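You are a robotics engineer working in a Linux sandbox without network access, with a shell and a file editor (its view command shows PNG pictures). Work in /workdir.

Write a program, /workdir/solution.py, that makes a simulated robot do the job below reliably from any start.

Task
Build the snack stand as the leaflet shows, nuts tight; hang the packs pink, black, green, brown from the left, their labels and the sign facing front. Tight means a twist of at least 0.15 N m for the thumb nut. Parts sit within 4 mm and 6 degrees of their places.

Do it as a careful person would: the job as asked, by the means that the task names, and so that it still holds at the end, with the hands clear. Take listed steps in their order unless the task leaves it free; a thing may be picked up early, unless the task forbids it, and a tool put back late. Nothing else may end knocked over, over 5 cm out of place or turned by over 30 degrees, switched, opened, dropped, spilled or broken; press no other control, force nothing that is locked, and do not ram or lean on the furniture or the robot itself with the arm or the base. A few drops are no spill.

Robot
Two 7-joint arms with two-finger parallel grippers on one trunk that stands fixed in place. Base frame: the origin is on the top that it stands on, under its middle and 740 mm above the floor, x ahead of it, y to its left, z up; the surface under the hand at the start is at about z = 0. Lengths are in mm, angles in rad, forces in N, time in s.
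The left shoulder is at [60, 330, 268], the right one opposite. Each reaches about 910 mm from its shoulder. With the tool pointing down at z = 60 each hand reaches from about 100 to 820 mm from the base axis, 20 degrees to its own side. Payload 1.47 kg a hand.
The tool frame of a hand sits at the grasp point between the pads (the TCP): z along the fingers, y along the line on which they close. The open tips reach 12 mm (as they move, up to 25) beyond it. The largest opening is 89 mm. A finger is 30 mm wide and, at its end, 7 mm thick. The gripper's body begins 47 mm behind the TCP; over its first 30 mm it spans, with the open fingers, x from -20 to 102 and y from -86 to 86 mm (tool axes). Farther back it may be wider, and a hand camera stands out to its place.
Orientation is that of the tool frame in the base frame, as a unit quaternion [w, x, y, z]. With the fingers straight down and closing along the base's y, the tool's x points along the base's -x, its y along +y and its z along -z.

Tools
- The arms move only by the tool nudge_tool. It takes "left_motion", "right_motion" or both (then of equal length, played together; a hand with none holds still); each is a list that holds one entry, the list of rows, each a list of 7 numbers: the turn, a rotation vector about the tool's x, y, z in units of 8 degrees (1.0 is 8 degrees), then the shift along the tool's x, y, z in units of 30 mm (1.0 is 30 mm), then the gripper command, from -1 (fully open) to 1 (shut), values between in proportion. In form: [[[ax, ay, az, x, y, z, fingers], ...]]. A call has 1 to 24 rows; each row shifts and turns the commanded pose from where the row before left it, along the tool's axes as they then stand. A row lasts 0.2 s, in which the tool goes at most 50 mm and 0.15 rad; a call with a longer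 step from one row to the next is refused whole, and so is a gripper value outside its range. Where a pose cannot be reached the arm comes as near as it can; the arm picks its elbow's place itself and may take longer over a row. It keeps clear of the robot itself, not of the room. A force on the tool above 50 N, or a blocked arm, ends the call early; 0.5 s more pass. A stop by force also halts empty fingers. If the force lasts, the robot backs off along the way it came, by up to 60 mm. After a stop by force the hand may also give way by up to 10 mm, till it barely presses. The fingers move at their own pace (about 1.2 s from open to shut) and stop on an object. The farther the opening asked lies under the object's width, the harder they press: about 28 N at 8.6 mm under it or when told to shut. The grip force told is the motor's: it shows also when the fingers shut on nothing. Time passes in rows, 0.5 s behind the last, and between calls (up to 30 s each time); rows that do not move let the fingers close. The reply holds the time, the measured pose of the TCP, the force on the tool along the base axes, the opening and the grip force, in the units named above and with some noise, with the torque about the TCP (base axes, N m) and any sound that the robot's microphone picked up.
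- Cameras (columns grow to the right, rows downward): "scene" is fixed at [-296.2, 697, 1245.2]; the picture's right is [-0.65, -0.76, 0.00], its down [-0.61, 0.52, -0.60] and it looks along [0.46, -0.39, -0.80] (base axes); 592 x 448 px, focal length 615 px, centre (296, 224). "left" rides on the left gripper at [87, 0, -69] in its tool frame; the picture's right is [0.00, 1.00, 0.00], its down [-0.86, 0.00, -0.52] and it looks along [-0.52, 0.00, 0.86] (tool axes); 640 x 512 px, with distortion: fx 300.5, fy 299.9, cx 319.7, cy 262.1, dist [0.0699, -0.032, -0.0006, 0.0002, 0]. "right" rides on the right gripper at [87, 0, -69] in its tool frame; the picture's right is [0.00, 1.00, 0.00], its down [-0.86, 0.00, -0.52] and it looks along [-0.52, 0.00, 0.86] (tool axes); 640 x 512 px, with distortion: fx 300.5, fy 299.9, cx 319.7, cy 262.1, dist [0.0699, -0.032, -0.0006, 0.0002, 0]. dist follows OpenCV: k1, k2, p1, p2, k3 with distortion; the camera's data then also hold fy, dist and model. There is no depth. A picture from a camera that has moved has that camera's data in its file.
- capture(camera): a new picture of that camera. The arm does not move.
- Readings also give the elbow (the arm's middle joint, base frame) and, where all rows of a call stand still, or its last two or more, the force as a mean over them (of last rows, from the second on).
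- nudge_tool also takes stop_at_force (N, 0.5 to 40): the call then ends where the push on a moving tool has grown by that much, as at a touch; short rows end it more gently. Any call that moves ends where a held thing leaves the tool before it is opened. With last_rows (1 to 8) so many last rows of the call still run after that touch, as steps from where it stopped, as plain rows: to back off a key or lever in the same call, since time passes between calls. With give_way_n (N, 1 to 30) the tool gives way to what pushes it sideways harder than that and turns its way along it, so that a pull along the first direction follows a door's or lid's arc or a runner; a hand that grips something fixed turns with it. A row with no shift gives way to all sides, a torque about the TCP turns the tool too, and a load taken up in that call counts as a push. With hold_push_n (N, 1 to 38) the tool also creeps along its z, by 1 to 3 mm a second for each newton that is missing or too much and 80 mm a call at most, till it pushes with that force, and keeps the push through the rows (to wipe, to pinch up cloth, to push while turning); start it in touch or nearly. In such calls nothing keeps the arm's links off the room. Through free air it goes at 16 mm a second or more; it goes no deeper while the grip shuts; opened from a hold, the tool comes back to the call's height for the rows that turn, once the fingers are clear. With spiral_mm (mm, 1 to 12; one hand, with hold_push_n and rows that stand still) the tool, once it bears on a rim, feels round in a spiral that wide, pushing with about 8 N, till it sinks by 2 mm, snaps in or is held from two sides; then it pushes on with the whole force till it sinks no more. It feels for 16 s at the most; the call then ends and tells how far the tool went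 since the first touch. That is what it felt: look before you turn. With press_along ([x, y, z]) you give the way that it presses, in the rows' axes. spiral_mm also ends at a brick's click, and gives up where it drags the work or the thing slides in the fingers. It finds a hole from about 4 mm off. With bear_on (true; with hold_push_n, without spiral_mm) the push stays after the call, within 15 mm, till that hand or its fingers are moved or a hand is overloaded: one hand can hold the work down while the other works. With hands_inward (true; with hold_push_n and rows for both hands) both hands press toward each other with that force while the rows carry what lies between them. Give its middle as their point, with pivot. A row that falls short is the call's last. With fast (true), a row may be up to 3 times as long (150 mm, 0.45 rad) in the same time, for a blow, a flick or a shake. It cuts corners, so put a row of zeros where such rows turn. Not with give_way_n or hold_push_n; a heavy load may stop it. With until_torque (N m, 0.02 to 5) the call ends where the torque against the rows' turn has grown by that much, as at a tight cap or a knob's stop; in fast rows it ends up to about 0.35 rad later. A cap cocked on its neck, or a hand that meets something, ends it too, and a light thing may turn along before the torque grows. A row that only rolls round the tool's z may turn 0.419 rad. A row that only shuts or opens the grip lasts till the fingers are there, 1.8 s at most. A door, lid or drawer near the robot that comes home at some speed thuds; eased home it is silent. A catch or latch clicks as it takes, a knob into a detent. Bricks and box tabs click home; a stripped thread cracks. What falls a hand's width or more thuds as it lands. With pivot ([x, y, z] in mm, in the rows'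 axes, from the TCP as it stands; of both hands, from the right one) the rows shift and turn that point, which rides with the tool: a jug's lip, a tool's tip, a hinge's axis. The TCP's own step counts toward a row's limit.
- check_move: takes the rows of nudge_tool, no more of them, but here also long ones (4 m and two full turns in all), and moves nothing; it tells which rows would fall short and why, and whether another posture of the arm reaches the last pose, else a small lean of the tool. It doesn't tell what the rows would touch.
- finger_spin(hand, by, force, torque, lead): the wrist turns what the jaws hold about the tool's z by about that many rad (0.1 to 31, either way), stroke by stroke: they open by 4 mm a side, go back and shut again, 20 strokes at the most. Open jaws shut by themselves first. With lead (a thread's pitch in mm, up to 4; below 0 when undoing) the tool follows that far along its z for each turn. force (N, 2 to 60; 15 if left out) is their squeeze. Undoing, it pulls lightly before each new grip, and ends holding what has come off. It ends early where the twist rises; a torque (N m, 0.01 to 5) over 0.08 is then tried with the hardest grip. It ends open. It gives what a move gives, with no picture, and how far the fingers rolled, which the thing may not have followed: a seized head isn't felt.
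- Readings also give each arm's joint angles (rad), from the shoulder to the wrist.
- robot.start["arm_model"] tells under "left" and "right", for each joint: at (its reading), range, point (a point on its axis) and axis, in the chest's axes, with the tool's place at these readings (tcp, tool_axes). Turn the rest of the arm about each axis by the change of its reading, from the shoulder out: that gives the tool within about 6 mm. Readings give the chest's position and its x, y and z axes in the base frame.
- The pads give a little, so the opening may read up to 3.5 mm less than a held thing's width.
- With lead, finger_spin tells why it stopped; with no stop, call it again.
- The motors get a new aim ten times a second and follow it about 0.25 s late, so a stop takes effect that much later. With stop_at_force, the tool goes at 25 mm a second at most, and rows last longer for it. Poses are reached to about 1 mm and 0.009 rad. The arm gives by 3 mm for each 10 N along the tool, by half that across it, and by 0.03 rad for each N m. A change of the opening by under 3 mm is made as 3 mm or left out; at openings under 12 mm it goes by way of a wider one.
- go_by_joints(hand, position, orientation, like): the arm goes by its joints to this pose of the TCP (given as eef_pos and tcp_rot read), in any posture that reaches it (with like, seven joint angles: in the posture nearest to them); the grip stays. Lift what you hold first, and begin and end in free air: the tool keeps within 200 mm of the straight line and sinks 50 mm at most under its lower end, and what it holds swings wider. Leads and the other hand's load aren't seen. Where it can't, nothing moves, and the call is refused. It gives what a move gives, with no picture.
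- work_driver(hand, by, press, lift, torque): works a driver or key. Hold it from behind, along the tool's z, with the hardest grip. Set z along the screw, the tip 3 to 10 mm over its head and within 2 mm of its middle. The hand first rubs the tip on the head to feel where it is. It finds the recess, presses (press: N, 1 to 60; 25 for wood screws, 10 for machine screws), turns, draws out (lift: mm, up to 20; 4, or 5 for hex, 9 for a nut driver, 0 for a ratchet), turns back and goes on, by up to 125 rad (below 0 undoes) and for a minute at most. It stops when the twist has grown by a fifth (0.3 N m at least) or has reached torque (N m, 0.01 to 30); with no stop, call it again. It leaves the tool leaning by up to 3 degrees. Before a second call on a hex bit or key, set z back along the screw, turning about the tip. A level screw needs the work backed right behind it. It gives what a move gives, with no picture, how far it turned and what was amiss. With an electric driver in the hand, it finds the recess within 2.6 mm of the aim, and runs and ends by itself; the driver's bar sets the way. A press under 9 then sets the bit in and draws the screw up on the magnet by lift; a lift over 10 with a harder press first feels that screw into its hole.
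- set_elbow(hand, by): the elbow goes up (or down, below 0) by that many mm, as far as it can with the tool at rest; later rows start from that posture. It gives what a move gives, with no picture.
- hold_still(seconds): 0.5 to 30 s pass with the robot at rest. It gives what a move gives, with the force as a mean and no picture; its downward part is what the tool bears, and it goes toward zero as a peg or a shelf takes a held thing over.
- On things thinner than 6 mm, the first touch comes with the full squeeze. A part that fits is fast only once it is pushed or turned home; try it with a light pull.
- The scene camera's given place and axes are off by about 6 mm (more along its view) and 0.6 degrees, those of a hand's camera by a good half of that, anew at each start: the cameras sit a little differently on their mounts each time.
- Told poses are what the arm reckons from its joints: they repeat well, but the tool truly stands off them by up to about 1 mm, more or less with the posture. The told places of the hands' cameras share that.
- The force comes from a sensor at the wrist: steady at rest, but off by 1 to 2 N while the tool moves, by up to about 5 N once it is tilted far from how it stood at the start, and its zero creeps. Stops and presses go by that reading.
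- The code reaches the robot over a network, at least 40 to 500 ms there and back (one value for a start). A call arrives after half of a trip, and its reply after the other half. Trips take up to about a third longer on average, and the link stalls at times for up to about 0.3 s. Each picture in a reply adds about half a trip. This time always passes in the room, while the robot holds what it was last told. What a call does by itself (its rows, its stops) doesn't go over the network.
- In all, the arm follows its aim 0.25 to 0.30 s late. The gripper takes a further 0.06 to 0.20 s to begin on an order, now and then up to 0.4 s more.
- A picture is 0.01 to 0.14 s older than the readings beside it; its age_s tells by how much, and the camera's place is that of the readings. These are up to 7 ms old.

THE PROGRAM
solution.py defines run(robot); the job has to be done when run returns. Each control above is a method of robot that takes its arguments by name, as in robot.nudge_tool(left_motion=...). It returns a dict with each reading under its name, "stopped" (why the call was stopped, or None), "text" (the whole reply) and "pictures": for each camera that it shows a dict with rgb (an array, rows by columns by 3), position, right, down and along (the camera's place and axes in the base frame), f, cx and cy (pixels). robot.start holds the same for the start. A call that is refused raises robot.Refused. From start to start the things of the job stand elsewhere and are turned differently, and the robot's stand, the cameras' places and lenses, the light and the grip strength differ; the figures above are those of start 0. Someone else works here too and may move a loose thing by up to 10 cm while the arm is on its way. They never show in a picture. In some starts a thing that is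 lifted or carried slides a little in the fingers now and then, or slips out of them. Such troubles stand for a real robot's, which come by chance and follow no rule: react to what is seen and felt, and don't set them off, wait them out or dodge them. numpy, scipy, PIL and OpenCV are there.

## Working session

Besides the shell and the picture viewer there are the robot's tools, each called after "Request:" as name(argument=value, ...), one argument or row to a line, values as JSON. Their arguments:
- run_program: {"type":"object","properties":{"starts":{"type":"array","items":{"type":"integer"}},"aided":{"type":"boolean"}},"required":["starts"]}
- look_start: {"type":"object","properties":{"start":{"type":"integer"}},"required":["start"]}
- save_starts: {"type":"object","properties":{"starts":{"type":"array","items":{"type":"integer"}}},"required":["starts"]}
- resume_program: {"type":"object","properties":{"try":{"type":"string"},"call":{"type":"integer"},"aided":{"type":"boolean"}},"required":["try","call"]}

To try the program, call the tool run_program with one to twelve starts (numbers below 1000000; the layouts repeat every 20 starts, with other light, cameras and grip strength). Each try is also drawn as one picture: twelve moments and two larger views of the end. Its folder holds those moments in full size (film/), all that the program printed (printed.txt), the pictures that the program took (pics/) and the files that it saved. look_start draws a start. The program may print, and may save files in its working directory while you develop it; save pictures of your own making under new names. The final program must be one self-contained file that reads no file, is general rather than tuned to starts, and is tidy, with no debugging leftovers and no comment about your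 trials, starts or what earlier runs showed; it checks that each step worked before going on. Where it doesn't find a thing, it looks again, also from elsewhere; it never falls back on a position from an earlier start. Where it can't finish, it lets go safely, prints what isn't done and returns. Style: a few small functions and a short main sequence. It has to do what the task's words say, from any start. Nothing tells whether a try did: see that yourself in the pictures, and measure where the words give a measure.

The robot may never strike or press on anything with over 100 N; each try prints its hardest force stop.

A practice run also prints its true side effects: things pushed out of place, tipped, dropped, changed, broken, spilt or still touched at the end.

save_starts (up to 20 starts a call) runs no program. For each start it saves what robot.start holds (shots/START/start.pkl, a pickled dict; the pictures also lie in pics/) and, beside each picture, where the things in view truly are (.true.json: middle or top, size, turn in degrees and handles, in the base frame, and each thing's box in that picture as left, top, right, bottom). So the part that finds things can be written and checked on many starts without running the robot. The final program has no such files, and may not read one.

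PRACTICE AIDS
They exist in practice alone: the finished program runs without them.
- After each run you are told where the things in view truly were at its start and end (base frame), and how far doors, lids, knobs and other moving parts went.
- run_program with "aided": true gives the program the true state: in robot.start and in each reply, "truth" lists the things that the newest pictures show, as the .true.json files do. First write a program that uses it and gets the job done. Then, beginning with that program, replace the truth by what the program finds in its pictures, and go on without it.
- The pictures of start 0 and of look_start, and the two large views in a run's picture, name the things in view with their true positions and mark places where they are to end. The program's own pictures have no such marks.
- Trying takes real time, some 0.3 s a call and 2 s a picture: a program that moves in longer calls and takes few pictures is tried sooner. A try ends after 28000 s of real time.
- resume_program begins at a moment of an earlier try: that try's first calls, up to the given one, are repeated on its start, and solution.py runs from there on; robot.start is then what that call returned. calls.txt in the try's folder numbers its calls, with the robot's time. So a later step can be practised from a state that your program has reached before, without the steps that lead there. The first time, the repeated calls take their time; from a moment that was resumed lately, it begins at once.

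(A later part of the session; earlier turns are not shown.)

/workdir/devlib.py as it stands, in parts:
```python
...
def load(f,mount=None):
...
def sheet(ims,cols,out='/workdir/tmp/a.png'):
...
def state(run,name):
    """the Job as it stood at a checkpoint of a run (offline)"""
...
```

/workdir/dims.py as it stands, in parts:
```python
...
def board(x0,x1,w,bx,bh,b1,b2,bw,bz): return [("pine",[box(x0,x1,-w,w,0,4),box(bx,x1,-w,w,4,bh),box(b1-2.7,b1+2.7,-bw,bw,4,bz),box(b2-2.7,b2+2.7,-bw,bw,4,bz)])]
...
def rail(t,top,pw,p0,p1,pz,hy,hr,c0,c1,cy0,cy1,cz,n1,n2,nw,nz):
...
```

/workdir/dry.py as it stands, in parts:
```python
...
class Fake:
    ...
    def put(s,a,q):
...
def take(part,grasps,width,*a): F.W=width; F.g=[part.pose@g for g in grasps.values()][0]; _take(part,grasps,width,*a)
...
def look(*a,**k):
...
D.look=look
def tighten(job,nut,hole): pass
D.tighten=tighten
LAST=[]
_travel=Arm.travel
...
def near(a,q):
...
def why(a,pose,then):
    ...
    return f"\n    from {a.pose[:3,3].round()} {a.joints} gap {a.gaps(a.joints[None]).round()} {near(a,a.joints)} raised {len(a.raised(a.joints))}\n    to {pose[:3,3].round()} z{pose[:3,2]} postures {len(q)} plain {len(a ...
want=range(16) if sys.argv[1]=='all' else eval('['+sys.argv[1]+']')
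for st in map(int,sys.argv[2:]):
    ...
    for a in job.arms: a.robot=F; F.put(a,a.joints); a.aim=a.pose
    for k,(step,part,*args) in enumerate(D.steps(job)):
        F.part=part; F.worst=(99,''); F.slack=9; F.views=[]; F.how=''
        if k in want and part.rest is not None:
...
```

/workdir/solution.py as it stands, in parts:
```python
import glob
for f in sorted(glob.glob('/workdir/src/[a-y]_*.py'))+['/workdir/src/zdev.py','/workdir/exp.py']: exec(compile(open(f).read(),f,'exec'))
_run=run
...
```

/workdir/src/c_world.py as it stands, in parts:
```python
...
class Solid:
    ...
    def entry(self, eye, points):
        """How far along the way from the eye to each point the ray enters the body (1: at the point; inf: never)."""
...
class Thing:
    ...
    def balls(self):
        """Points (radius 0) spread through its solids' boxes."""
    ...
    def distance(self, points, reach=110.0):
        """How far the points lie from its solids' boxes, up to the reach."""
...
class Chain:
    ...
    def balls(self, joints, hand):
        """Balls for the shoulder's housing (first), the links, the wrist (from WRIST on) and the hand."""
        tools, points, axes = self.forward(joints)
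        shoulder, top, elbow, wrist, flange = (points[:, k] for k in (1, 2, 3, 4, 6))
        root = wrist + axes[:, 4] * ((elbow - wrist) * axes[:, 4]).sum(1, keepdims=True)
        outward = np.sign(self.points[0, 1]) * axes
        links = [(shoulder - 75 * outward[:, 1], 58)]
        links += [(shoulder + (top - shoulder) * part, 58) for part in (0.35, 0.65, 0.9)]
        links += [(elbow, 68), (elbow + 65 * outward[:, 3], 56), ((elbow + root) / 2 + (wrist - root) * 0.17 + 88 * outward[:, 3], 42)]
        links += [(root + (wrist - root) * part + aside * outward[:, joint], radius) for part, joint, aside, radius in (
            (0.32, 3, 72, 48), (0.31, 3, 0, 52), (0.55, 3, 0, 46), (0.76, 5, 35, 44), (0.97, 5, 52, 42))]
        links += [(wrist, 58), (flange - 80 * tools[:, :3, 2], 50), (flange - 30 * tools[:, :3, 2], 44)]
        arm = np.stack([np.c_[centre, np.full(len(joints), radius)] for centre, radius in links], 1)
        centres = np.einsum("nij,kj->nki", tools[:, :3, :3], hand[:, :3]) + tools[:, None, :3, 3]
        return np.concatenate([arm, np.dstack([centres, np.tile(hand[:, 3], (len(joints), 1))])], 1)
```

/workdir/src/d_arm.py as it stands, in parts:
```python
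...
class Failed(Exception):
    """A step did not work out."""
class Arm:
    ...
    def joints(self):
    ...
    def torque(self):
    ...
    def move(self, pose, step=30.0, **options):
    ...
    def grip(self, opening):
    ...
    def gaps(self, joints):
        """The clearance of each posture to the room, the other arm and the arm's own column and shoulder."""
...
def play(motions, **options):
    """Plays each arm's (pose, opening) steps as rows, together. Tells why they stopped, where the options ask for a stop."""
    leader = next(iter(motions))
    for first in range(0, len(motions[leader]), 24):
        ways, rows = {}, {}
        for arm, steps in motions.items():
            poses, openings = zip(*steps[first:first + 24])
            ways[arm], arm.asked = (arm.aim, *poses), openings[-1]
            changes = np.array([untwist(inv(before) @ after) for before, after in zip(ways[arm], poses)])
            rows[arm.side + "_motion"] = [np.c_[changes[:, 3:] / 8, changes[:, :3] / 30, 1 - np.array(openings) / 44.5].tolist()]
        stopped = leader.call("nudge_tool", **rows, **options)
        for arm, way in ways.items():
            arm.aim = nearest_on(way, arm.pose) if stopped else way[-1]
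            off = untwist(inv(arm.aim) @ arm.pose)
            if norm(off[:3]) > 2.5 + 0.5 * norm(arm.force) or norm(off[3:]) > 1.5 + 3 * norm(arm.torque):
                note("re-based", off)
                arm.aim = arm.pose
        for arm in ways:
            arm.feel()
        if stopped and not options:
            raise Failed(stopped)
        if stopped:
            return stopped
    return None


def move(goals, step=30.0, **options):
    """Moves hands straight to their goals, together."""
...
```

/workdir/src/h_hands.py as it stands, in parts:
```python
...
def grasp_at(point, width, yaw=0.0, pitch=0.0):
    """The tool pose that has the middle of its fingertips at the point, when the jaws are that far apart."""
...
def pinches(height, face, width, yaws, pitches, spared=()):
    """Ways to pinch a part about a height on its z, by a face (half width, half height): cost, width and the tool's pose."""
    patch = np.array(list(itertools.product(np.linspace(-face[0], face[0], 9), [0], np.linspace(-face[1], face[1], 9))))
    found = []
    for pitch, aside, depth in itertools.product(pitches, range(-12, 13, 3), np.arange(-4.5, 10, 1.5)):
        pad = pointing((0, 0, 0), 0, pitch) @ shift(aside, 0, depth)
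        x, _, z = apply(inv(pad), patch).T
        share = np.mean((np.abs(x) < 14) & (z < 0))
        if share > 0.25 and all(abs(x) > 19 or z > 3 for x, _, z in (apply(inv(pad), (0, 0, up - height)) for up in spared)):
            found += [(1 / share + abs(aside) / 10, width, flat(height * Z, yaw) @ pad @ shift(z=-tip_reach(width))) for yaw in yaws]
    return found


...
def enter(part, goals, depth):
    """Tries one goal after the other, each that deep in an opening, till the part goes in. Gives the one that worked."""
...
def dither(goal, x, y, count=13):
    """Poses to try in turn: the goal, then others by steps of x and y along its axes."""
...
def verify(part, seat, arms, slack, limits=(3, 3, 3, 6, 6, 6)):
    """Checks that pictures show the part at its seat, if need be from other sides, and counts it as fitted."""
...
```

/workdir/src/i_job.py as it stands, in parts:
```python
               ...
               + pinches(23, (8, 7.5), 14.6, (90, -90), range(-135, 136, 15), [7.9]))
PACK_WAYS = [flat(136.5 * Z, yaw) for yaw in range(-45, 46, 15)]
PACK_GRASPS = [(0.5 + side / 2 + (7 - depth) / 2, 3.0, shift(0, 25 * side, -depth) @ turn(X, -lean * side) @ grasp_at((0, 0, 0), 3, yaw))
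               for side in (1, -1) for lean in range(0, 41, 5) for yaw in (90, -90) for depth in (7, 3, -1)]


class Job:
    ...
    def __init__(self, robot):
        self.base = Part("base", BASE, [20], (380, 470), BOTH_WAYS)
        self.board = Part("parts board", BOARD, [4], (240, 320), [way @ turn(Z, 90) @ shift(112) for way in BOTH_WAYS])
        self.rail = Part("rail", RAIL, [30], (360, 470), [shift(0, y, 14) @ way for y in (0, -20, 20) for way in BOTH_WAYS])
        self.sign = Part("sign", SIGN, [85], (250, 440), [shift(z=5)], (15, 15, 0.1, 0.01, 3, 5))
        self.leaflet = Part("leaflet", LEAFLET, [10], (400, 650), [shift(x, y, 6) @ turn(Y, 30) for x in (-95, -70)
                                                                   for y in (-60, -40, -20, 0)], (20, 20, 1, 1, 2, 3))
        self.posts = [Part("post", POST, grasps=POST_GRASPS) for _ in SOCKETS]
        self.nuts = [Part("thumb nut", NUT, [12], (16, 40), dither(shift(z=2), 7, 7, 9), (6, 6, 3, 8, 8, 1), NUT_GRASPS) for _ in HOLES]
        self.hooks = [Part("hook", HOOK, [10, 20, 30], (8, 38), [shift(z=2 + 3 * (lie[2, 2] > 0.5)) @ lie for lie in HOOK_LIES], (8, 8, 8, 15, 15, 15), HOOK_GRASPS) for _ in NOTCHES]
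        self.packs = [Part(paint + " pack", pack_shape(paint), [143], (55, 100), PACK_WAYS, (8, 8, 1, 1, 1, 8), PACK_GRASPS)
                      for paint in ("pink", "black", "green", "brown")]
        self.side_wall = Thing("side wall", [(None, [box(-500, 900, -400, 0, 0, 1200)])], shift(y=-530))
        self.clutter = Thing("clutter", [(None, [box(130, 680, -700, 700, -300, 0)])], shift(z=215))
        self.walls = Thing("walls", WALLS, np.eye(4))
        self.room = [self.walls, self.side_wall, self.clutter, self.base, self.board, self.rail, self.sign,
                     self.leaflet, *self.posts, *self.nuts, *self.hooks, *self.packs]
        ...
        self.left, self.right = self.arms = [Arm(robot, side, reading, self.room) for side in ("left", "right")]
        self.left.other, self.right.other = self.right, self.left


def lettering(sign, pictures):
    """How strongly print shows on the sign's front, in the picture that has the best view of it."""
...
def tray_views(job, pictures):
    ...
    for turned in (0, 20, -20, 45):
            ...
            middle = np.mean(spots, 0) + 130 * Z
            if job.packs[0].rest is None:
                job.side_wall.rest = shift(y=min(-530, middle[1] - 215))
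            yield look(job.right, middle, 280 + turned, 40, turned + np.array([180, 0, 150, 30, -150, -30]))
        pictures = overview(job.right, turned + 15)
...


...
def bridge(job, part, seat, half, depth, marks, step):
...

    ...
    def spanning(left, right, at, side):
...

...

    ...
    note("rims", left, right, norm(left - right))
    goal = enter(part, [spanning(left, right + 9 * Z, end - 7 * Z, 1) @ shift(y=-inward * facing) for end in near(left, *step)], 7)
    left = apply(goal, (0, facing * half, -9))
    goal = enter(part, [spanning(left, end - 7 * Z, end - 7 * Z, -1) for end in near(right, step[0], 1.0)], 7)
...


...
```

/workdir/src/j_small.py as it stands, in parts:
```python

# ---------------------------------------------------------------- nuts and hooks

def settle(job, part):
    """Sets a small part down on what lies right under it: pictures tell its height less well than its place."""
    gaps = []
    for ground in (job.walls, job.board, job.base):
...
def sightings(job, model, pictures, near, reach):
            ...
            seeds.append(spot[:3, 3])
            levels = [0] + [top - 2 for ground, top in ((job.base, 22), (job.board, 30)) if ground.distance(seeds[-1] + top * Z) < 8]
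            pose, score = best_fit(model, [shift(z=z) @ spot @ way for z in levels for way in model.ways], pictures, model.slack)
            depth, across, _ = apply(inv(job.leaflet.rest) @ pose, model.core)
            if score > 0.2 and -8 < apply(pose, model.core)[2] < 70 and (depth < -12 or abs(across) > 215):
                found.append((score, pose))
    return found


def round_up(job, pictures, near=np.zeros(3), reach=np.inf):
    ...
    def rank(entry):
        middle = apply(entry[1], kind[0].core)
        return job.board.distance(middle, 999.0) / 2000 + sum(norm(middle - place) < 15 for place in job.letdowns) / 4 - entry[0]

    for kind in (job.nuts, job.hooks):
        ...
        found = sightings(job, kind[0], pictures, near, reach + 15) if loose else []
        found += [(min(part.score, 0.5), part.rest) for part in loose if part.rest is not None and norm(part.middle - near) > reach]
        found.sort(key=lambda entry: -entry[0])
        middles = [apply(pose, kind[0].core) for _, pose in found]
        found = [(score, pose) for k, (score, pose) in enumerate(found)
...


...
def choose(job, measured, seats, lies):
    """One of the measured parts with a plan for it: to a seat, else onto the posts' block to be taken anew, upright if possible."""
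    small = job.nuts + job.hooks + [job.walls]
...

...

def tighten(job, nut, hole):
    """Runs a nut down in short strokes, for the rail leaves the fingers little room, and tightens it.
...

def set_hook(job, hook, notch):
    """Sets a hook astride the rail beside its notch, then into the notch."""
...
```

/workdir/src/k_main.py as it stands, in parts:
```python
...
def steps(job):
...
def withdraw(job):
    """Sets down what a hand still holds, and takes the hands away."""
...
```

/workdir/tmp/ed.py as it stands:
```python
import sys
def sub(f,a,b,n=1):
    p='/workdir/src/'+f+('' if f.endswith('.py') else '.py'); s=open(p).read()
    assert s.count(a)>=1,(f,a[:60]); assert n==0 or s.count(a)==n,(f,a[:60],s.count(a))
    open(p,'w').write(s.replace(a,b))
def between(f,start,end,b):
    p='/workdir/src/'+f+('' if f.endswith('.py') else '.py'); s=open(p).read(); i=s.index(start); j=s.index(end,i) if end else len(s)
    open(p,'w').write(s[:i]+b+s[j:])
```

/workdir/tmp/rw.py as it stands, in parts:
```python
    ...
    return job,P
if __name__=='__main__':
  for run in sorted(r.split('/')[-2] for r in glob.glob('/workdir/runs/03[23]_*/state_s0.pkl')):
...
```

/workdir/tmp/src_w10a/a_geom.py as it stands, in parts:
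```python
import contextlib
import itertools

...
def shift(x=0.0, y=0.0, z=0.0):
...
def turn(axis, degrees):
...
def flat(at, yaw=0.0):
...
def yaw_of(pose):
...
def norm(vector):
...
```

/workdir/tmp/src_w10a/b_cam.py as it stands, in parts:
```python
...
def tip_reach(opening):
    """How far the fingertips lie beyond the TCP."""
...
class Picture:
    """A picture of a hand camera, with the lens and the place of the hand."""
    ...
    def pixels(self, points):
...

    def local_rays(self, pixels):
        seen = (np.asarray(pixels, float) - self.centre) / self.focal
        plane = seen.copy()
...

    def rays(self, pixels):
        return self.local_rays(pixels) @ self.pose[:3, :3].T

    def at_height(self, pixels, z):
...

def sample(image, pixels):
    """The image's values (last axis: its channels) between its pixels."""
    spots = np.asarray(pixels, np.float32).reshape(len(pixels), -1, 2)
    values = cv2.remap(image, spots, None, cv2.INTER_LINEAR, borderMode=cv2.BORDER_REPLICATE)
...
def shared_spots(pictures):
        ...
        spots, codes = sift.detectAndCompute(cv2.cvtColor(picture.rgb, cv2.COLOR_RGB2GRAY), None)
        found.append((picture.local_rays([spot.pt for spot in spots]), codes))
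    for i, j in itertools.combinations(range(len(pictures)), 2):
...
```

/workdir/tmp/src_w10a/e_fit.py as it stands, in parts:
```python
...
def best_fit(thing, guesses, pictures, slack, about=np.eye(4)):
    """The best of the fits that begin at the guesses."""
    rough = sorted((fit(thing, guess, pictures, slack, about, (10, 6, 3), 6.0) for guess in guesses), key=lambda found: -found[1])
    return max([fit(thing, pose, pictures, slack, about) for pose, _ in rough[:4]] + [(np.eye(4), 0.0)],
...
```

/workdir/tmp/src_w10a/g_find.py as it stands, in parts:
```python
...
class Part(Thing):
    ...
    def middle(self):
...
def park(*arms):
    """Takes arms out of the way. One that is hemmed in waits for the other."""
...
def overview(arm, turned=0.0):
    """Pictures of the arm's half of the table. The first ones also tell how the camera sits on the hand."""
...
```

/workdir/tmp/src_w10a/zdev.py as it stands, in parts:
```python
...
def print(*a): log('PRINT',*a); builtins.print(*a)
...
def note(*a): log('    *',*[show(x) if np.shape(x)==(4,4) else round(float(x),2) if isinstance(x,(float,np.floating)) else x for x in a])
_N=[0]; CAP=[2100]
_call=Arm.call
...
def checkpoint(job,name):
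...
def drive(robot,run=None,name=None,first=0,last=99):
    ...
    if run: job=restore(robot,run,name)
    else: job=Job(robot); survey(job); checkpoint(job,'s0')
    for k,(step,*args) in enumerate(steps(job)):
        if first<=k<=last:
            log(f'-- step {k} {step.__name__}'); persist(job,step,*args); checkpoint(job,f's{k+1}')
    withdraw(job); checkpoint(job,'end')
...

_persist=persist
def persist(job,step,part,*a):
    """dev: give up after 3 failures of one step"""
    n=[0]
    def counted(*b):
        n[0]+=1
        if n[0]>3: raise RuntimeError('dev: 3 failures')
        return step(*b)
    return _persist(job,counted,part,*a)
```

View /workdir/runs/035_start14/pics/000_scene.png

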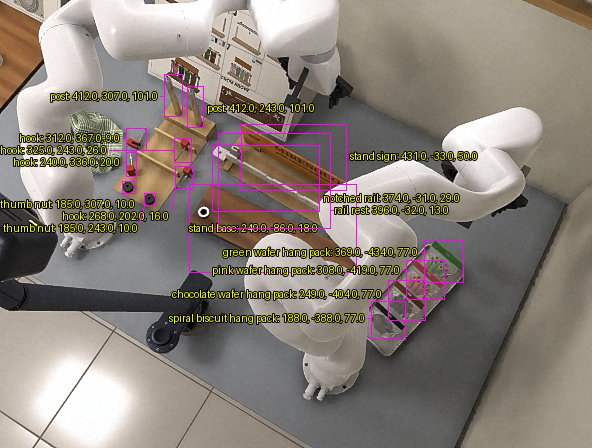

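```bash
cd /workdir && ls runs/035_start14 runs/035_start14/pics; cat runs/035_start14/pics/000_scene.json | head -c 1500; echo; python - <<'E'
import json
for st in (14,12):
    for t in json.load(open(f'/workdir/shots/{st}/pics/000_scene.true.json'))['things']: print(st,{k:v for k,v in t.items() if k!='box'})
E
```

```text
runs/035_start14:
pics

runs/035_start14/pics:
000_left.json
000_left.png
000_right.json
000_right.png
000_scene.json
000_scene.png
{"position": [-151.4, -353.6, 1387.9], "right": [0.5059, -0.8626, 0.0], "down": [-0.8046, -0.4719, -0.3605], "along": [0.311, 0.1824, -0.9328], "f": 615.4, "cx": 296.0, "cy": 224.0, "age_s": 0.043}
14 {'name': 'stand base', 'centre': [249.0, -86.0, 18.0], 'size': [430.0, 110.0, 36.0], 'yaw': 93.0, 'tilt': 0, 'foot_top_z': [0.0, 36.0]}
14 {'name': 'post', 'centre': [412.0, 307.0, 101.0], 'size': [16.0, 16.0, 193.0], 'yaw': -90.0, 'tilt': 0, 'foot_top_z': [4.0, 197.0]}
14 {'name': 'post', 'centre': [412.0, 243.0, 101.0], 'size': [16.0, 16.0, 193.0], 'yaw': -90.0, 'tilt': 0, 'foot_top_z': [4.0, 197.0]}
14 {'name': 'notched rail', 'centre': [374.0, -31.0, 29.0], 'size': [412.0, 40.0, 30.0], 'yaw': -92.0, 'tilt': 0, 'foot_top_z': [14.0, 44.0]}
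14 {'name': 'stand sign', 'centre': [431.0, -33.0, 50.0], 'size': [322.0, 4.0, 90.0], 'yaw': -92.0, 'tilt': 2, 'foot_top_z': [5.0, 95.0]}
14 {'name': 'hook', 'centre': [240.0, 336.0, 20.0], 'size': [17.0, 60.0, 31.0], 'yaw': 128.0, 'tilt': 0, 'foot_top_z': [4.0, 35.0]}
14 {'name': 'pink wafer hang pack', 'centre': [308.0, -419.0, 77.0], 'size': [76.0, 33.0, 145.0], 'yaw': -104.0, 'tilt': 0, 'foot_top_z': [4.0, 149.0]}
14 {'name': 'hook', 'centre': [268.0, 202.0, 16.0], 'size': [17.0, 60.0, 31.0], 'yaw': -91.0, 'tilt': 0, 'foot_top_z': [0.0, 31.0]}
14 {'name': 'spiral biscuit hang pack', 'centre': [188.0, -388.0, 77.0], 'size': [76.0, 33.0, 145.0], 'yaw': -104.0, 'tilt': 0, 'foot_top_z': [4.0, 149.0]}
14 {'name': 'hook', 'centre': [312.0, 367.0, 9.0], 'size': [17.0, 60.0, 31.0], 'yaw': -165.0, 'tilt': 90, 'foot_top_z': [0.0, 17.0]}
14 {'name': 'green wafer hang pack', 'centre': [369.0, -434.0, 77.0], 'size': [76.0, 35.0, 145.0], 'yaw': -104.0, 'tilt': 0, 'foot_top_z': [4.0, 149.0]}
14 {'name': 'hook', 'centre': [325.0, 243.0, 26.0], 'size': [17.0, 60.0, 31.0], 'yaw': -90.0, 'tilt': 0, 'foot_top_z': [11.0, 42.0]}
14 {'name': 'chocolate wafer hang pack', 'centre': [249.0, -404.0, 77.0], 'size': [76.0, 33.0, 145.0], 'yaw': -104.0, 'tilt': 0, 'foot_top_z': [4.0, 149.0]}
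14 {'name': 'thumb nut', 'centre': [185.0, 307.0, 10.0], 'size': [26.0, 26.0, 12.0], 'yaw': -90.0, 'tilt': 0, 'foot_top_z': [4.0, 16.0]}
14 {'name': 'thumb nut', 'centre': [185.0, 243.0, 10.0], 'size': [26.0, 26.0, 12.0], 'yaw': -90.0, 'tilt': 0, 'foot_top_z': [4.0, 16.0]}
14 {'name': 'rail rest', 'centre': [396.0, -32.0, 13.0], 'size': [360.0, 115.0, 25.0], 'yaw': -92.0, 'tilt': 0, 'foot_top_z': [0.0, 25.0]}
12 {'name': 'stand base', 'centre': [305.0, -8.0, 18.0], 'size': [430.0, 110.0, 36.0], 'yaw': -90.0, 'tilt': 0, 'foot_top_z': [0.0, 36.0]}
12 {'name': 'post', 'centre': [479.0, 346.0, 101.0], 'size': [16.0, 16.0, 193.0], 'yaw': -92.0, 'tilt': 0, 'foot_top_z': [4.0, 197.0]}
12 {'name': 'post', 'centre': [476.0, 282.0, 101.0], 'size': [16.0, 16.0, 193.0], 'yaw': -92.0, 'tilt': 0, 'foot_top_z': [4.0, 197.0]}
12 {'name': 'notched rail', 'centre': [433.0, -7.0, 29.0], 'size': [412.0, 40.0, 30.0], 'yaw': -92.0, 'tilt': 0, 'foot_top_z': [14.0, 44.0]}
12 {'name': 'stand sign', 'centre': [491.0, -8.0, 50.0], 'size': [322.0, 4.0, 90.0], 'yaw': -92.0, 'tilt': 2, 'foot_top_z': [5.0, 95.0]}
12 {'name': 'hook', 'centre': [316.0, 352.0, 27.0], 'size': [17.0, 60.0, 31.0], 'yaw': -92.0, 'tilt': 0, 'foot_top_z': [11.0, 42.0]}
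12 {'name': 'pink wafer hang pack', 'centre': [351.0, -328.0, 77.0], 'size': [76.0, 33.0, 145.0], 'yaw': -95.0, 'tilt': 0, 'foot_top_z': [4.0, 149.0]}
12 {'name': 'hook', 'centre': [314.0, 288.0, 27.0], 'size': [17.0, 60.0, 31.0], 'yaw': -92.0, 'tilt': 0, 'foot_top_z': [11.0, 42.0]}
12 {'name': 'spiral biscuit hang pack', 'centre': [227.0, -317.0, 77.0], 'size': [76.0, 33.0, 145.0], 'yaw': -95.0, 'tilt': 0, 'foot_top_z': [4.0, 149.0]}
12 {'name': 'hook', 'centre': [391.0, 349.0, 26.0], 'size': [17.0, 60.0, 31.0], 'yaw': -92.0, 'tilt': 0, 'foot_top_z': [11.0, 42.0]}
12 {'name': 'green wafer hang pack', 'centre': [413.0, -334.0, 77.0], 'size': [76.0, 35.0, 145.0], 'yaw': -95.0, 'tilt': 0, 'foot_top_z': [4.0, 149.0]}
12 {'name': 'hook', 'centre': [389.0, 285.0, 26.0], 'size': [17.0, 60.0, 31.0], 'yaw': -92.0, 'tilt': 0, 'foot_top_z': [11.0, 42.0]}
12 {'name': 'chocolate wafer hang pack', 'centre': [290.0, -322.0, 77.0], 'size': [76.0, 33.0, 145.0], 'yaw': -95.0, 'tilt': 0, 'foot_top_z': [4.0, 149.0]}
12 {'name': 'thumb nut', 'centre': [252.0, 354.0, 10.0], 'size': [26.0, 26.0, 12.0], 'yaw': -92.0, 'tilt': 0, 'foot_top_z': [4.0, 16.0]}
12 {'name': 'thumb nut', 'centre': [249.0, 290.0, 10.0], 'size': [26.0, 26.0, 12.0], 'yaw': -92.0, 'tilt': 0, 'foot_top_z': [4.0, 16.0]}
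12 {'name': 'pouch tray', 'centre': [320.0, -325.0, 9.0], 'size': [110.0, 270.0, 18.0], 'yaw': -95.0, 'tilt': 0, 'foot_top_z': [0.0, 18.0]}
```

```bash
cd /workdir && cat solution.py exp.py; python - <<'E'
import json,glob
for st in range(20):
    T={}
    for c in ['scene','left','right']:
        for t in json.load(open(f'/workdir/shots/{st}/pics/000_{c}.true.json'))['things']: T[t['name']]=t['yaw']
    print(st,[(k[:5],v) for k,v in T.items() if 'pack' in k or 'sign' in k or 'tray' in k])
E
cat > build.py <<'E'
# build.py [dev]: solution.py from src (notes stripped); with dev: notes kept + logging wrappers
import glob,re,sys
dev=len(sys.argv)>1
s=''.join(open(f).read() for f in sorted(glob.glob('/workdir/src/[a-y]_*.py')))
if dev: s+='\n\n'+open('/workdir/src/zdev.py').read()+'\n'+open('/workdir/exp.py').read()
else: s=re.sub(r'^ *note\(.*\)\n','',s,flags=re.M); assert 'note(' not in s
open('/workdir/solution.py','w').write(s); compile(s,'solution.py','exec'); print(len(s.split('\n')),'lines',len(s),'chars')
E
cp solution.py tmp/solution_dev_exec.py
./py dry.py 2,15 1 14 17 12 2>&1 | cut -c1-600
```

```text
import glob
for f in sorted(glob.glob('/workdir/src/[a-y]_*.py'))+['/workdir/src/zdev.py','/workdir/exp.py']: exec(compile(open(f).read(),f,'exec'))
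_run=run
def run(robot):
    try: _run(robot)
    except Exception as e:
        log(traceback.format_exc()); builtins.print('CRASH',repr(e)[:200])
def run(robot):
    drive(robot)
0 [('stand', -95.0), ('pink ', -85.0), ('spira', -85.0), ('green', -85.0), ('choco', -85.0)]
1 [('stand', -86.0), ('pink ', -100.0), ('spira', -100.0), ('green', -100.0), ('choco', -100.0)]
2 [('stand', -95.0), ('pink ', -88.0), ('spira', -88.0), ('green', -88.0), ('choco', -88.0), ('pouch', -88.0)]
3 [('stand', -89.0), ('pink ', -77.0), ('spira', -77.0), ('green', -77.0), ('choco', -77.0), ('pouch', -77.0)]
4 [('stand', -90.0), ('pink ', -89.0), ('spira', -89.0), ('green', -89.0), ('choco', -89.0), ('pouch', -89.0)]
5 [('stand', -85.0), ('pink ', -85.0), ('spira', -85.0), ('green', -85.0), ('choco', -85.0)]
6 [('stand', -90.0), ('pink ', -98.0), ('spira', -98.0), ('green', -98.0), ('choco', -98.0)]
7 [('stand', -89.0), ('pink ', -94.0), ('spira', -94.0), ('green', -94.0), ('choco', -94.0)]
8 [('stand', -90.0), ('pink ', -87.0), ('spira', -87.0), ('green', -87.0), ('choco', -87.0), ('pouch', -87.0)]
9 [('stand', -88.0), ('pink ', -99.0), ('spira', -99.0), ('green', -99.0), ('choco', -99.0), ('pouch', -99.0)]
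10 [('stand', -90.0), ('pink ', -101.0), ('spira', -101.0), ('green', -101.0), ('choco', -101.0)]
11 [('stand', -89.0), ('pink ', -98.0), ('spira', -98.0), ('green', -98.0), ('choco', -98.0), ('pouch', -98.0)]
12 [('stand', -92.0), ('pink ', -95.0), ('spira', -95.0), ('green', -95.0), ('choco', -95.0), ('pouch', -95.0)]
13 [('stand', -90.0), ('pink ', -91.0), ('spira', -91.0), ('green', -91.0), ('choco', -91.0), ('pouch', -91.0)]
14 [('stand', -92.0), ('pink ', -104.0), ('spira', -104.0), ('green', -104.0), ('choco', -104.0)]
15 [('stand', -91.0), ('pink ', -84.0), ('spira', -84.0), ('green', -84.0), ('choco', -84.0)]
16 [('stand', -89.0), ('pink ', -83.0), ('spira', -83.0), ('green', -83.0), ('choco', -83.0)]
17 [('stand', -91.0), ('pink ', -97.0), ('spira', -97.0), ('green', -97.0), ('choco', -97.0)]
18 [('stand', -92.0), ('pink ', -105.0), ('green', -105.0), ('choco', -105.0)]
19 [('stand', -90.0), ('pink ', -82.0), ('spira', -82.0), ('green', -82.0), ('choco', -82.0)]
1 2:L-0 11sign v[1] 15:L0 42base 2s
14 2:L-0 1sign v[1] 15:L-0 40side 4s
17 2:L-0 23sign v[1] 15:L0 42base 2s
12 2:L0 2sign 15:L0 17side 1s
```

```bash
cd /workdir && cat > tmp/t1.py <<'E'
from devlib import *
out=[]
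for d in sorted(glob.glob('runs/03[234]_start*')):
    run=d[5:]
    if not os.path.exists(d+'/state_s0.pkl'): continue
    job=state(run,'s0')
    fs=sorted(glob.glob(d+'/0[0-2]??.pkl')); L=[f for f in fs if f.endswith('l.pkl')][:3]; R=[f for f in fs if f.endswith('r.pkl')][:3]
    ps=[load(f,job.left.mount) for f in L]+[load(f,job.right.mount) for f in R]
    out.append(round(float(lettering(job.sign,ps)),2))
print(out)
E
./py tmp/t1.py; python build.py; awk 'length>128{print FILENAME": "FNR": "length}' src/[a-y]_*.py; python -m pyflakes solution.py 2>&1 | head; python - <<'E'
import re,ast
s=open('/workdir/solution.py').read(); t=ast.parse(s)
names=[n.name for n in ast.walk(t) if isinstance(n,(ast.FunctionDef,ast.ClassDef))]+[x.id for n in t.body if isinstance(n,ast.Assign) for x in ast.walk(n.targets[0]) if isinstance(x,ast.Name)]
print([n for n in names if len(re.findall(r'\b'+n+r'\b',s))<2])
print(sorted([(n.end_lineno-n.lineno+1,n.name) for n in ast.walk(t) if isinstance(n,ast.FunctionDef)])[-14:])
E
```

```text
[0.22, 0.15, 0.15, 0.18, 0.21, 0.22, 0.12, 0.2, 0.18, 0.2, 0.18, 0.2, 0.17, 0.17, 0.19, 0.19, 0.21, 0.24, 0.19, 0.18, 0.21, 0.15, 0.18, 0.2, 0.17, 0.17, 0.14, 0.23, 0.15, 0.15, 0.17, 0.2]
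1623 lines 82421 chars
src/c_world.py: 218: 135
src/d_arm.py: 203: 129
src/e_fit.py: 115: 130
src/h_hands.py: 23: 133
src/i_job.py: 12: 137
src/i_job.py: 27: 136
src/i_job.py: 28: 182
src/i_job.py: 169: 131
src/j_small.py: 20: 133
src/j_small.py: 21: 129
src/j_small.py: 32: 129
src/j_small.py: 37: 132
src/j_small.py: 73: 132
python3.13: No module named pyflakes
['run', 'at_height']
[(20, 'fetch'), (21, '__init__'), (21, 'visible_outline'), (23, 'plan_grasp'), (23, 'play'), (23, 'route'), (23, 'swing'), (23, 'take'), (24, 'lift_long'), (25, 'set_pack'), (27, 'bridge'), (28, 'fit'), (40, 'tighten'), (41, 'calibrate')]
```

```bash
cd /workdir && cat > tmp/e1.py <<'E'
from ed import *
sub('a_geom','import contextlib\n','''"""Builds the snack stand: posts, rail, thumb nuts, hooks, packs and sign.

The hand cameras find each part by fitting its outline to the pictures. The arms travel by their joints through free
air and come to a part in straight moves that stop at a touch. Each step is checked, and done again after a mishap.
"""
import contextlib
''')
between('b_cam','\n    def rays(self, pixels):','\n\ndef sample(','')
sub('b_cam','def local_rays(self, pixels):\n','def rays(self, pixels):\n        """The directions of these pixels, in the camera\'s axes."""\n')
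sub('b_cam','picture.local_rays(','picture.rays(')
sub('c_world','''        links += [(elbow, 68), (elbow + 65 * outward[:, 3], 56), ((elbow + root) / 2 + (wrist - root) * 0.17 + 88 * outward[:, 3], 42)]
''','''        links += [(elbow, 68), (elbow + 65 * outward[:, 3], 56)]
        links += [((elbow + root) / 2 + (wrist - root) * 0.17 + 88 * outward[:, 3], 42)]
''')
sub('d_arm','''            rows[arm.side + "_motion"] = [np.c_[changes[:, 3:] / 8, changes[:, :3] / 30, 1 - np.array(openings) / 44.5].tolist()]
''','''            fingers = 1 - np.array(openings) / 44.5
            rows[arm.side + "_motion"] = [np.c_[changes[:, 3:] / 8, changes[:, :3] / 30, fingers].tolist()]
''')
between('e_fit','    rough = sorted((fit(',None,'''    rough = [fit(thing, guess, pictures, slack, about, (10, 6, 3), 6.0) for guess in guesses]
    fine = [fit(thing, pose, pictures, slack, about) for pose, _ in sorted(rough, key=lambda found: -found[1])[:4]]
    return max(fine + [(np.eye(4), 0.0)], key=lambda found: found[1])
''')
sub('h_hands','''            found += [(1 / share + abs(aside) / 10, width, flat(height * Z, yaw) @ pad @ shift(z=-tip_reach(width))) for yaw in yaws]
''','''            tool = pad @ shift(z=-tip_reach(width))
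            found += [(1 / share + abs(aside) / 10, width, flat(height * Z, yaw) @ tool) for yaw in yaws]
''')
sub('i_job','''PACK_GRASPS = [(0.5 + side / 2 + (7 - depth) / 2, 3.0, shift(0, 25 * side, -depth) @ turn(X, -lean * side) @ grasp_at((0, 0, 0), 3, yaw))
''','''PACK_GRASPS = [(0.5 + side / 2 + (7 - depth) / 2, 3.0,
                shift(0, 25 * side, -depth) @ turn(X, -lean * side) @ grasp_at((0, 0, 0), 3, yaw))
''')
sub('i_job','''PACK_WAYS = [''','''HOOK_WAYS = [shift(z=2 + 3 * (lie[2, 2] > 0.5)) @ lie for lie in HOOK_LIES]
NUT_WAYS = dither(shift(z=2), 7, 7, 9)
PACK_WAYS = [''')
sub('i_job','dither(shift(z=2), 7, 7, 9), (6, 6, 3','NUT_WAYS, (6, 6, 3')
sub('i_job','[shift(z=2 + 3 * (lie[2, 2] > 0.5)) @ lie for lie in HOOK_LIES], (8, 8, 8, 15, 15, 15), HOOK_GRASPS) for _ in NOTCHES]','HOOK_WAYS, (8, 8, 8, 15, 15, 15), HOOK_GRASPS)\n                      for _ in NOTCHES]')
sub('i_job','''    goal = enter(part, [spanning(left, right + 9 * Z, end - 7 * Z, 1) @ shift(y=-inward * facing) for end in near(left, *step)], 7)
''','''    slanted = [spanning(left, right + 9 * Z, end - 7 * Z, 1) @ shift(y=-inward * facing) for end in near(left, *step)]
    goal = enter(part, slanted, 7)
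''')
sub('j_small','''            levels = [0] + [top - 2 for ground, top in ((job.base, 22), (job.board, 30)) if ground.distance(seeds[-1] + top * Z) < 8]
            pose, score = best_fit(model, [shift(z=z) @ spot @ way for z in levels for way in model.ways], pictures, model.slack)
''','''            levels = [0] + [top - 2 for ground, top in ((job.base, 22), (job.board, 30))
                            if ground.distance(seeds[-1] + top * Z) < 8]
            guesses = [shift(z=level) @ spot @ way for level in levels for way in model.ways]
            pose, score = best_fit(model, guesses, pictures, model.slack)
''')
sub('j_small','''        return job.board.distance(middle, 999.0) / 2000 + sum(norm(middle - place) < 15 for place in job.letdowns) / 4 - entry[0]
''','''        letdowns = sum(norm(middle - place) < 15 for place in job.letdowns)
        return job.board.distance(middle, 999.0) / 2000 + letdowns / 4 - entry[0]
''')
sub('j_small','''        found += [(min(part.score, 0.5), part.rest) for part in loose if part.rest is not None and norm(part.middle - near) > reach]
''','''        found += [(min(part.score, 0.5), part.rest) for part in loose
                  if part.rest is not None and norm(part.middle - near) > reach]
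''')
sub('j_small','"""One of the measured parts with a plan for it: to a seat, else onto the posts\' block to be taken anew, upright if possible."""',
 '"""One of the measured parts and a plan for it: to a seat, else onto the posts\' block, to be taken anew from there."""')
between('j_small','def tighten(job, nut, hole):','def set_hook(','''def run_down(arm):
    """Turns the nut in the hand down in short strokes, for the rail leaves little room, and gives the twist reached.

    Each stroke presses down, so that the loose post doesn't turn along."""
    def tool(angle, press=0.0):
        return shift(z=-press) @ start @ turn(Z, angle)

    def reach_back(angle):
        arm.grip(33)
        arm.move(tool(angle))

    start, most = arm.aim, 0.0
    stroke = [(tool(-23), 0), (tool(-23, 4), 0), (tool(0, 4), 0), (tool(23, 4), 0),
              (tool(23), 0), (tool(23), 33), (tool(0), 33), (tool(-23), 33)]
    reach_back(-23)
    for _ in range(25):
        if play({arm: 3 * stroke}, until_torque=0.12):
            reach_back(-23)
            zero = arm.torque[2]
            play({arm: stroke[:2]})
            for angle in range(-19, 23, 4):
                arm.move(tool(angle, 4))
                if (most := max(most, arm.torque[2] - zero)) > 1.4 * TIGHT:
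                    break
            arm.move(shift(z=4) @ arm.aim)
            if most > TIGHT:
                break
            reach_back(-23)
    reach_back(0)
    return most


def tighten(job, nut, hole):
    plate = job.rail.rest @ hole @ shift(z=8)
    arm = job.left if plate[1, 3] > job.rail.rest[1, 3] else job.right
    park(arm.other)
    grasp = grasp_at(np.r_[nut.rest[:2, 3], plate[2, 3] + 5], 26, yaw_of(plate) - 90 * np.sign(hole[1, 3]))
    take(nut, {arm: inv(nut.rest) @ grasp}, 25.6, 36, (2, 2, 0.3, 0.1, 0.1, 0.1), [turn(Z, 23), turn(Z, -23)])
    nut.grips = {}
    most = run_down(arm)
    note("twist", most)
    arm.narrowest = -np.inf
    arm.move(shift(z=60) @ arm.aim, 12)
    verify(nut, flat(np.r_[nut.rest[:2, 3], plate[2, 3]]), [arm], (1.5, 1.5, 3, 1, 1, 0.1))
    if most <= TIGHT:
        raise Failed("a nut doesn't get tight")


''')
sub('j_small','''# ---------------------------------------------------------------- nuts and hooks
''','''# ---------------------------------------------------------------- nuts and hooks

TIGHT = 0.2  # N m: the twist that is asked for, with a margin for the sensor

''')
between('k_main','def run(robot):',None,'''def run(robot):
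    job = Job(robot)
    to_do = list(steps(job))
    try:
        while to_do:
            persist(job, *to_do[0])
            del to_do[0]
    except Exception as trouble:
        print(f"Stopped: {trouble}. Not done:", ", ".join(f"{step.__name__} ({part.name})" for step, part, *_ in to_do))
    withdraw(job)
''')
between('zdev','_persist=persist',None,'''_persist=persist
def persist(job,step,part,*a):
    k=next(k for k,s in enumerate(steps(job)) if s[0] is step and s[1] is part)
    log(f'-- step {k} {step.__name__}')
    try: _persist(job,step,part,*a)
    except Exception: log(traceback.format_exc()); raise
    checkpoint(job,f's{k+1}')
_survey=survey
def survey(job):
    first=not job.surveys; _survey(job)
    if first: checkpoint(job,'s0')
''')
sub('zdev',"log(f'-- step {k} {step.__name__}'); persist(job,step,*args); checkpoint(job,f's{k+1}')","persist(job,step,*args)")
sub('zdev',"else: job=Job(robot); survey(job); checkpoint(job,'s0')","else: job=Job(robot)")
sub('zdev','CAP=[2100]','CAP=[2500]')
E
PYTHONPATH=tmp python tmp/e1.py; cat > exp.py <<'E'
_run=run
def run(robot):
    try: _run(robot)
    except Exception as e:
        log(traceback.format_exc()); builtins.print('CRASH',repr(e)[:200])
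E
python build.py dev; grep -n "at_height\|local_rays\|\.rays(" *.py src/*.py | grep -v "^solution" | head; awk 'length>128{print FILENAME": "FNR": "length}' src/[a-y]_*.py; ./py dry.py all 12 | cut -c1-400
```

```text
1741 lines 88686 chars
ba.py:9:        k,d=sift.detectAndCompute(g,m); px=np.array([a.pt for a in k]); F.append((px,d,p.rays(px),np.array([a.size for a in k])))
ba.py:29:        r1=np.einsum('nij,nj->ni',poses[I,:3,:3],p.rays(M[:,2:4])); r2=np.einsum('nij,nj->ni',poses[J,:3,:3],p.rays(M[:,4:6]))
tri.py:6:        r=p.rays(px);Q=np.eye(3)-np.outer(r,r);A+=Q;b+=Q@p.pose[:3,3]
tri.py:12:    def z(s,u,v,z): p,px=s(u,v); return p.at_height(px,z)
src/b_cam.py:106:        found.append((picture.rays([spot.pt for spot in spots]), codes))
12 0:L0 14post 1:L0 42base 2:L0 2sign 3:L4 1part slack0.08 4:L4 1part slack0.06 5:L4 99 6:L4 99 7:L0 3part 8:L0 3part 9:L0 3part 10:L0 3part 11:L-0 2rail 12:L-10 2rail slack0.04 13:L-0 2rail 14:L-0 2rail 15:L0 17side 19s
```

```bash
cd /workdir && python - <<'E'
s=open('dry.py').read()
s=s.replace('''def tighten(job,nut,hole): pass
D.tighten=tighten
''','''_run_down=D.run_down
def run_down(arm):
    start=arm.aim
    for a in (-23,23,0): arm.move(start@turn(Z,a))
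    return 0.3
D.run_down=run_down
''')
s=s.replace("want=range(16)","D.calibrate=lambda *a:MOUNT.copy()\nwant=range(16)")
s=s.replace('''    for k,(step,part,*args) in enumerate(D.steps(job)):
''','''    if -1 in want:
        r=pickle.load(open(f'/workdir/shots/{st}/start.pkl','rb')); F.part=None; F.views=[]; wall=job.side_wall.rest; job.side_wall.rest=shift(y=-530); job.clutter.rest=shift(z=215)
        for a in job.arms: F.put(a,r[a.side+'_joint angles']); a.aim=a.pose
        g0=[round(a.gaps(a.joints[None])[0]) for a in job.arms]
        overview(job.left); overview(job.right); job.side_wall.rest=wall
        look(job.right,np.mean([p.rest[:3,3] for p in job.packs if p.rest is not None],0)-6.5*Z,280,40,np.array([180,0,150,30,-150,-30])); q=job.right.joints; park(job.right)
        out.append(f'survey{F.views} {g0} {q.round(1)} n{F.n}'); job.clutter.rest=shift(z=58)
    for k,(step,part,*args) in enumerate(D.steps(job)):
''')
open('dry.py','w').write(s)
E
./dryall -1,5,6 2>&1 | cut -c1-300
```

```text
0 survey[1, 1, 1, 1, 1, 1, 2] [32, -49] [-0.5 -1.4 -0.1  2.7  0.3  1.6  2.1] n14 5:L0 3rail 6:L-0 3rail 1s
1 survey[1, 1, 1, 1, 1, 1, 2] [42, -5] [-0.4 -1.6 -0.1  2.8  0.   1.6  2.7] n16 5:L0 3rail 6:L-0 3rail 3s
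2 survey[1, 1, 1, 1, 1, 1, 2] [42, -79] [-0.5 -1.2 -0.3  2.7 -0.   1.3  2.5] n18 5:L0 3rail 6:L-0 3rail 2s
3 survey[1, 1, 1, 1, 1, 1, 2] [0, -5] [-0.4 -1.5 -0.   2.8  0.1  1.5  2.7] n25 5:L0 3rail 6:L-0 3rail 17s
4 survey[1, 1, 1, 1, 1, 1, 2] [40, -14] [-0.4 -1.3 -0.   2.8  0.1  1.3  2.7] n22 5:L0 3rail 6:L-0 3rail 2s
5 survey[1, 1, 1, 1, 1, 1, 2] [42, -51] [-0.3 -1.3 -0.2  2.7  0.1  1.5  2.2] n14 5:L0 3rail 6:L-0 3rail 2s
6 survey[1, 1, 1, 1, 1, 1, 2] [42, -49] [-0.4 -1.3 -0.2  2.7  0.1  1.5  2.2] n14 5:L0 3rail 6:L-0 3rail 2s
7 survey[1, 1, 1, 1, 1, 1, 2] [28, -51] [-0.4 -1.3 -0.2  2.7  0.1  1.5  2.2] n14 5:L0 3rail 6:L-0 3rail 2s
8 survey[1, 1, 1, 1, 1, 1, 2] [31, -51] [-0.4 -1.4 -0.3  2.7 -0.1  1.4  2.7] n16 5:L0 3rail 6:L-0 3rail 2s
Traceback (most recent call last):
  File "/workdir/dry.py", line 83, in <module>
    overview(job.left); overview(job.right); job.side_wall.rest=wall
                        ~~~~~~~~^^^^^^^^^^^
  File "/workdir/src/g_find.py", line 83, in overview
    park(arm)
    ~~~~^^^^^
  File "/workdir/src/g_find.py", line 71, in park
    raise Failed(f"the {arm.side} arm finds no free way back")
devlib.Failed: the right arm finds no free way back
10 survey[1, 1, 1, 1, 1, 1, 2] [42, -42] [-0.5 -1.3 -0.2  2.7  0.2  1.6  2. ] n14 5:L0 3rail 6:L-0 3rail 2s
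11 survey[1, 1, 1, 1, 1, 1, 2] [42, -5] [-0.5 -1.5 -0.1  2.8  0.2  1.5  2.6] n17 5:L0 3rail 6:L-0 3rail 3s
12 survey[1, 1, 1, 1, 1, 1, 2] [42, -43] [-0.5 -1.5  0.2  2.8  0.3  1.5  2.7] n16 5:L0 3rail 6:L-0 3rail 2s
13 survey[1, 1, 1, 1, 1, 1, 2] [42, -51] [-0.5 -1.3 -0.1  2.7  0.3  1.5  2.1] n16 5:L0 3rail 6:L-0 3rail 2s
Traceback (most recent call last):
  File "/workdir/dry.py", line 83, in <module>
    overview(job.left); overview(job.right); job.side_wall.rest=wall
                        ~~~~~~~~^^^^^^^^^^^
  File "/workdir/src/g_find.py", line 83, in overview
    park(arm)
    ~~~~^^^^^
  File "/workdir/src/g_find.py", line 71, in park
    raise Failed(f"the {arm.side} arm finds no free way back")
devlib.Failed: the right arm finds no free way back
```

```bash
cd /workdir && cat > tmp/e1.py <<'E'
from ed import *
sub('i_job',"1200)])], shift(y=-530))","1200)])])")
sub('i_job','''        self.left.other, self.right.other = self.right, self.left
''','''        self.left.other, self.right.other = self.right, self.left
        _, y, _, radius = self.right.chain.balls(self.right.joints[None], self.right.balls())[0].T
        self.side_wall.rest = shift(y=min(-530, *(y - radius)))
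''')
sub('i_job','''            if job.packs[0].rest is None:
                job.side_wall.rest = shift(y=min(-530, middle[1] - 215))
''','''            if job.packs[0].rest is None:
                job.side_wall.rest[1, 3] = min(job.side_wall.rest[1, 3], middle[1] - 215)
''')
E
PYTHONPATH=tmp python tmp/e1.py; python - <<'E'
s=open('/workdir/dry.py').read()
s=s.replace("job.side_wall.rest=shift(y=-530);","job.side_wall.rest=Job(type('R',(),dict(start=r,Refused=KeyError))).side_wall.rest; wall=shift(y=min(wall[1,3],job.side_wall.rest[1,3]));")
s=s.replace("        overview(job.left); overview(job.right); job.side_wall.rest=wall\n","        try: overview(job.left); overview(job.right); job.side_wall.rest=wall\n        except Failed as e: print(st,e,F.views,why(*LAST)); continue\n")
s=s.replace("n{F.n}'","n{F.n} wall{wall[1,3]:.0f}'")
open('/workdir/dry.py','w').write(s)
E
./dryall -1,5,6 2>&1 | cut -c1-300
```

```text
0 survey[1, 1, 1, 1, 1, 1, 2] [32, 0] [-0.5 -1.4 -0.1  2.7  0.3  1.6  2.1] n14 wall-579 5:L0 3rail 6:L-0 3rail 2s
1 survey[1, 1, 1, 1, 1, 1, 2] [42, -5] [-0.4 -1.6 -0.1  2.8  0.   1.6  2.7] n16 wall-606 5:L0 3rail 6:L-0 3rail 4s
2 survey[1, 1, 1, 1, 1, 1, 2] [42, -5] [-0.5 -1.2 -0.3  2.7 -0.   1.3  2.5] n20 wall-712 5:L0 3rail 6:L-0 3rail 3s
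3 survey[1, 1, 1, 1, 1, 1, 2] [0, -5] [-0.4 -1.5 -0.   2.8  0.1  1.5  2.7] n25 wall-594 5:L0 3rail 6:L-0 3rail 19s
4 the right arm finds no free way back [1, 1, 1, 0, 0, 0] 
    from [ 440. -456.  260.] [-1.21 -0.37  0.78  2.2   0.28  1.22  2.58] gap [-5.] [('side wall', 0), ('clutter', -5)] raised 0
    to [ 160. -330.  600.] z[-0.  0. -1.] postures 9 plain 5 choices 5 [-0.01 -0.65  0.    1.34  0.    2.45  1.04] [] raised 0
5 survey[1, 1, 1, 1, 1, 1, 2] [42, 0] [-0.3 -1.3 -0.2  2.7  0.1  1.5  2.2] n14 wall-581 5:L0 3rail 6:L-0 3rail 2s
6 survey[1, 1, 1, 1, 1, 1, 2] [42, 0] [-0.4 -1.3 -0.2  2.7  0.1  1.5  2.2] n14 wall-579 5:L0 3rail 6:L-0 3rail 2s
7 survey[1, 1, 1, 1, 1, 1, 2] [28, 0] [-0.4 -1.3 -0.2  2.7  0.1  1.5  2.2] n14 wall-581 5:L0 3rail 6:L-0 3rail 2s
8 survey[1, 1, 1, 1, 1, 1, 2] [31, -5] [-0.4 -1.4 -0.3  2.7 -0.1  1.4  2.7] n18 wall-651 5:L0 3rail 6:L-0 3rail 5s
9 the right arm finds no free way back [1, 1, 1, 0, 0, 0] 
    from [ 417. -365.  259.] [-1.61 -1.12  1.    2.26  0.87  1.67  2.24] gap [-5.] [('walls', 6), ('clutter', -5)] raised 0
    to [ 160. -330.  600.] z[-0.  0. -1.] postures 9 plain 5 choices 5 [-0.01 -0.65  0.    1.34  0.    2.45  1.04] [] raised 0
10 survey[1, 1, 1, 1, 1, 1, 2] [42, 0] [-0.5 -1.3 -0.2  2.7  0.2  1.6  2. ] n14 wall-576 5:L0 3rail 6:L-0 3rail 2s
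11 survey[1, 1, 1, 1, 1, 1, 2] [42, -5] [-0.5 -1.5 -0.1  2.8  0.2  1.5  2.6] n17 wall-606 5:L0 3rail 6:L-0 3rail 3s
12 survey[1, 1, 1, 1, 1, 1, 2] [42, 0] [-0.5 -1.5  0.2  2.8  0.3  1.5  2.7] n16 wall-573 5:L0 3rail 6:L-0 3rail 2s
13 survey[1, 1, 1, 1, 1, 1, 2] [42, 0] [-0.5 -1.3 -0.1  2.7  0.3  1.5  2.1] n16 wall-581 5:L0 3rail 6:L-0 3rail 2s
14 the right arm finds no free way back [1, 1, 1, 0, 0, 0] 
    from [ 446. -422.  272.] [-1.17 -0.41  0.81  2.18  0.31  1.26  2.64] gap [-5.] [('side wall', 20), ('clutter', -5)] raised 0
    to [ 160. -330.  600.] z[-0.  0. -1.] postures 9 plain 5 choices 5 [-0.01 -0.65  0.    1.34  0.    2.45  1.04] [] raised 0
15 survey[1, 1, 1, 1, 1, 1, 2] [42, 0] [-0.5 -1.3 -0.1  2.7  0.3  1.5  2.1] n14 wall-568 5:L0 3rail 6:L-0 3rail 2s
16 survey[1, 1, 1, 1, 1, 1, 2] [38, -5] [-0.5 -1.2 -0.1  2.7  0.1  1.2  2.5] n22 wall-660 5:L0 3rail 6:L-0 3rail 21s
17 survey[1, 1, 1, 1, 1, 1, 2] [18, -3] [-0.4 -1.4 -0.   2.8  0.1  1.4  2.7] n22 wall-606 5:L0 3rail 6:L-0 3rail 3s
18 survey[1, 1, 1, 1, 1, 1, 2] [36, -4] [-0.5 -1.3 -0.3  2.7 -0.1  1.4  2.6] n24 wall-682 5:L0 3rail 6:L-0 3rail 3s
19 survey[1, 1, 1, 1, 1, 1, 2] [42, 23] [-0.4 -1.5  0.3  2.8  0.4  1.5  2.8] n16 wall-530 5:L0 3rail 6:L-0 3rail 2s
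```

```bash
cd /workdir && cat > tmp/t1.py <<'E'
from devlib import *
WALL={0:-594,1:-638,2:-740,3:-633,4:-638,5:-585,6:-585,7:-586,8:-687,9:-587,10:-583,11:-635,12:-586,13:-576,14:-640,15:-584,16:-693,17:-643,18:-695,19:-542}
def startpic(d):
    j=json.load(open(d+'/pics/000_right.json')); j['rgb']=cv2.imread(d+'/pics/000_right.png')[...,::-1]
    p=Picture(j,np.zeros(3),88.8,MOUNT); t=np.array(j['position'])-p.pose[:3,3]
    return Picture(j,t,88.8,MOUNT)
if __name__=='__main__':
  G=np.dstack(np.meshgrid(np.arange(700.,100,-3),np.arange(-400.,-820,-3),indexing='ij')); G=np.dstack([G,np.zeros(G.shape[:2])])
  ims=[]
  for l in range(20):
    p=startpic(f'shots/{l}')
    px=p.pixels(G); im=sample(p.rgb,px).astype(np.uint8).copy(); im[(np.abs(px-(320,256))>(320,256)).any(-1)]=0
    cv2.line(im,(int((-400-WALL[l])/3),0),(int((-400-WALL[l])/3),20),(255,0,0),1)
    cv2.putText(im,str(l),(2,15),0,0.5,(255,255,0),1)
    ims.append(im)
  sheet(ims,10)
E
./py tmp/t1.py
```

```text
(no output)
```

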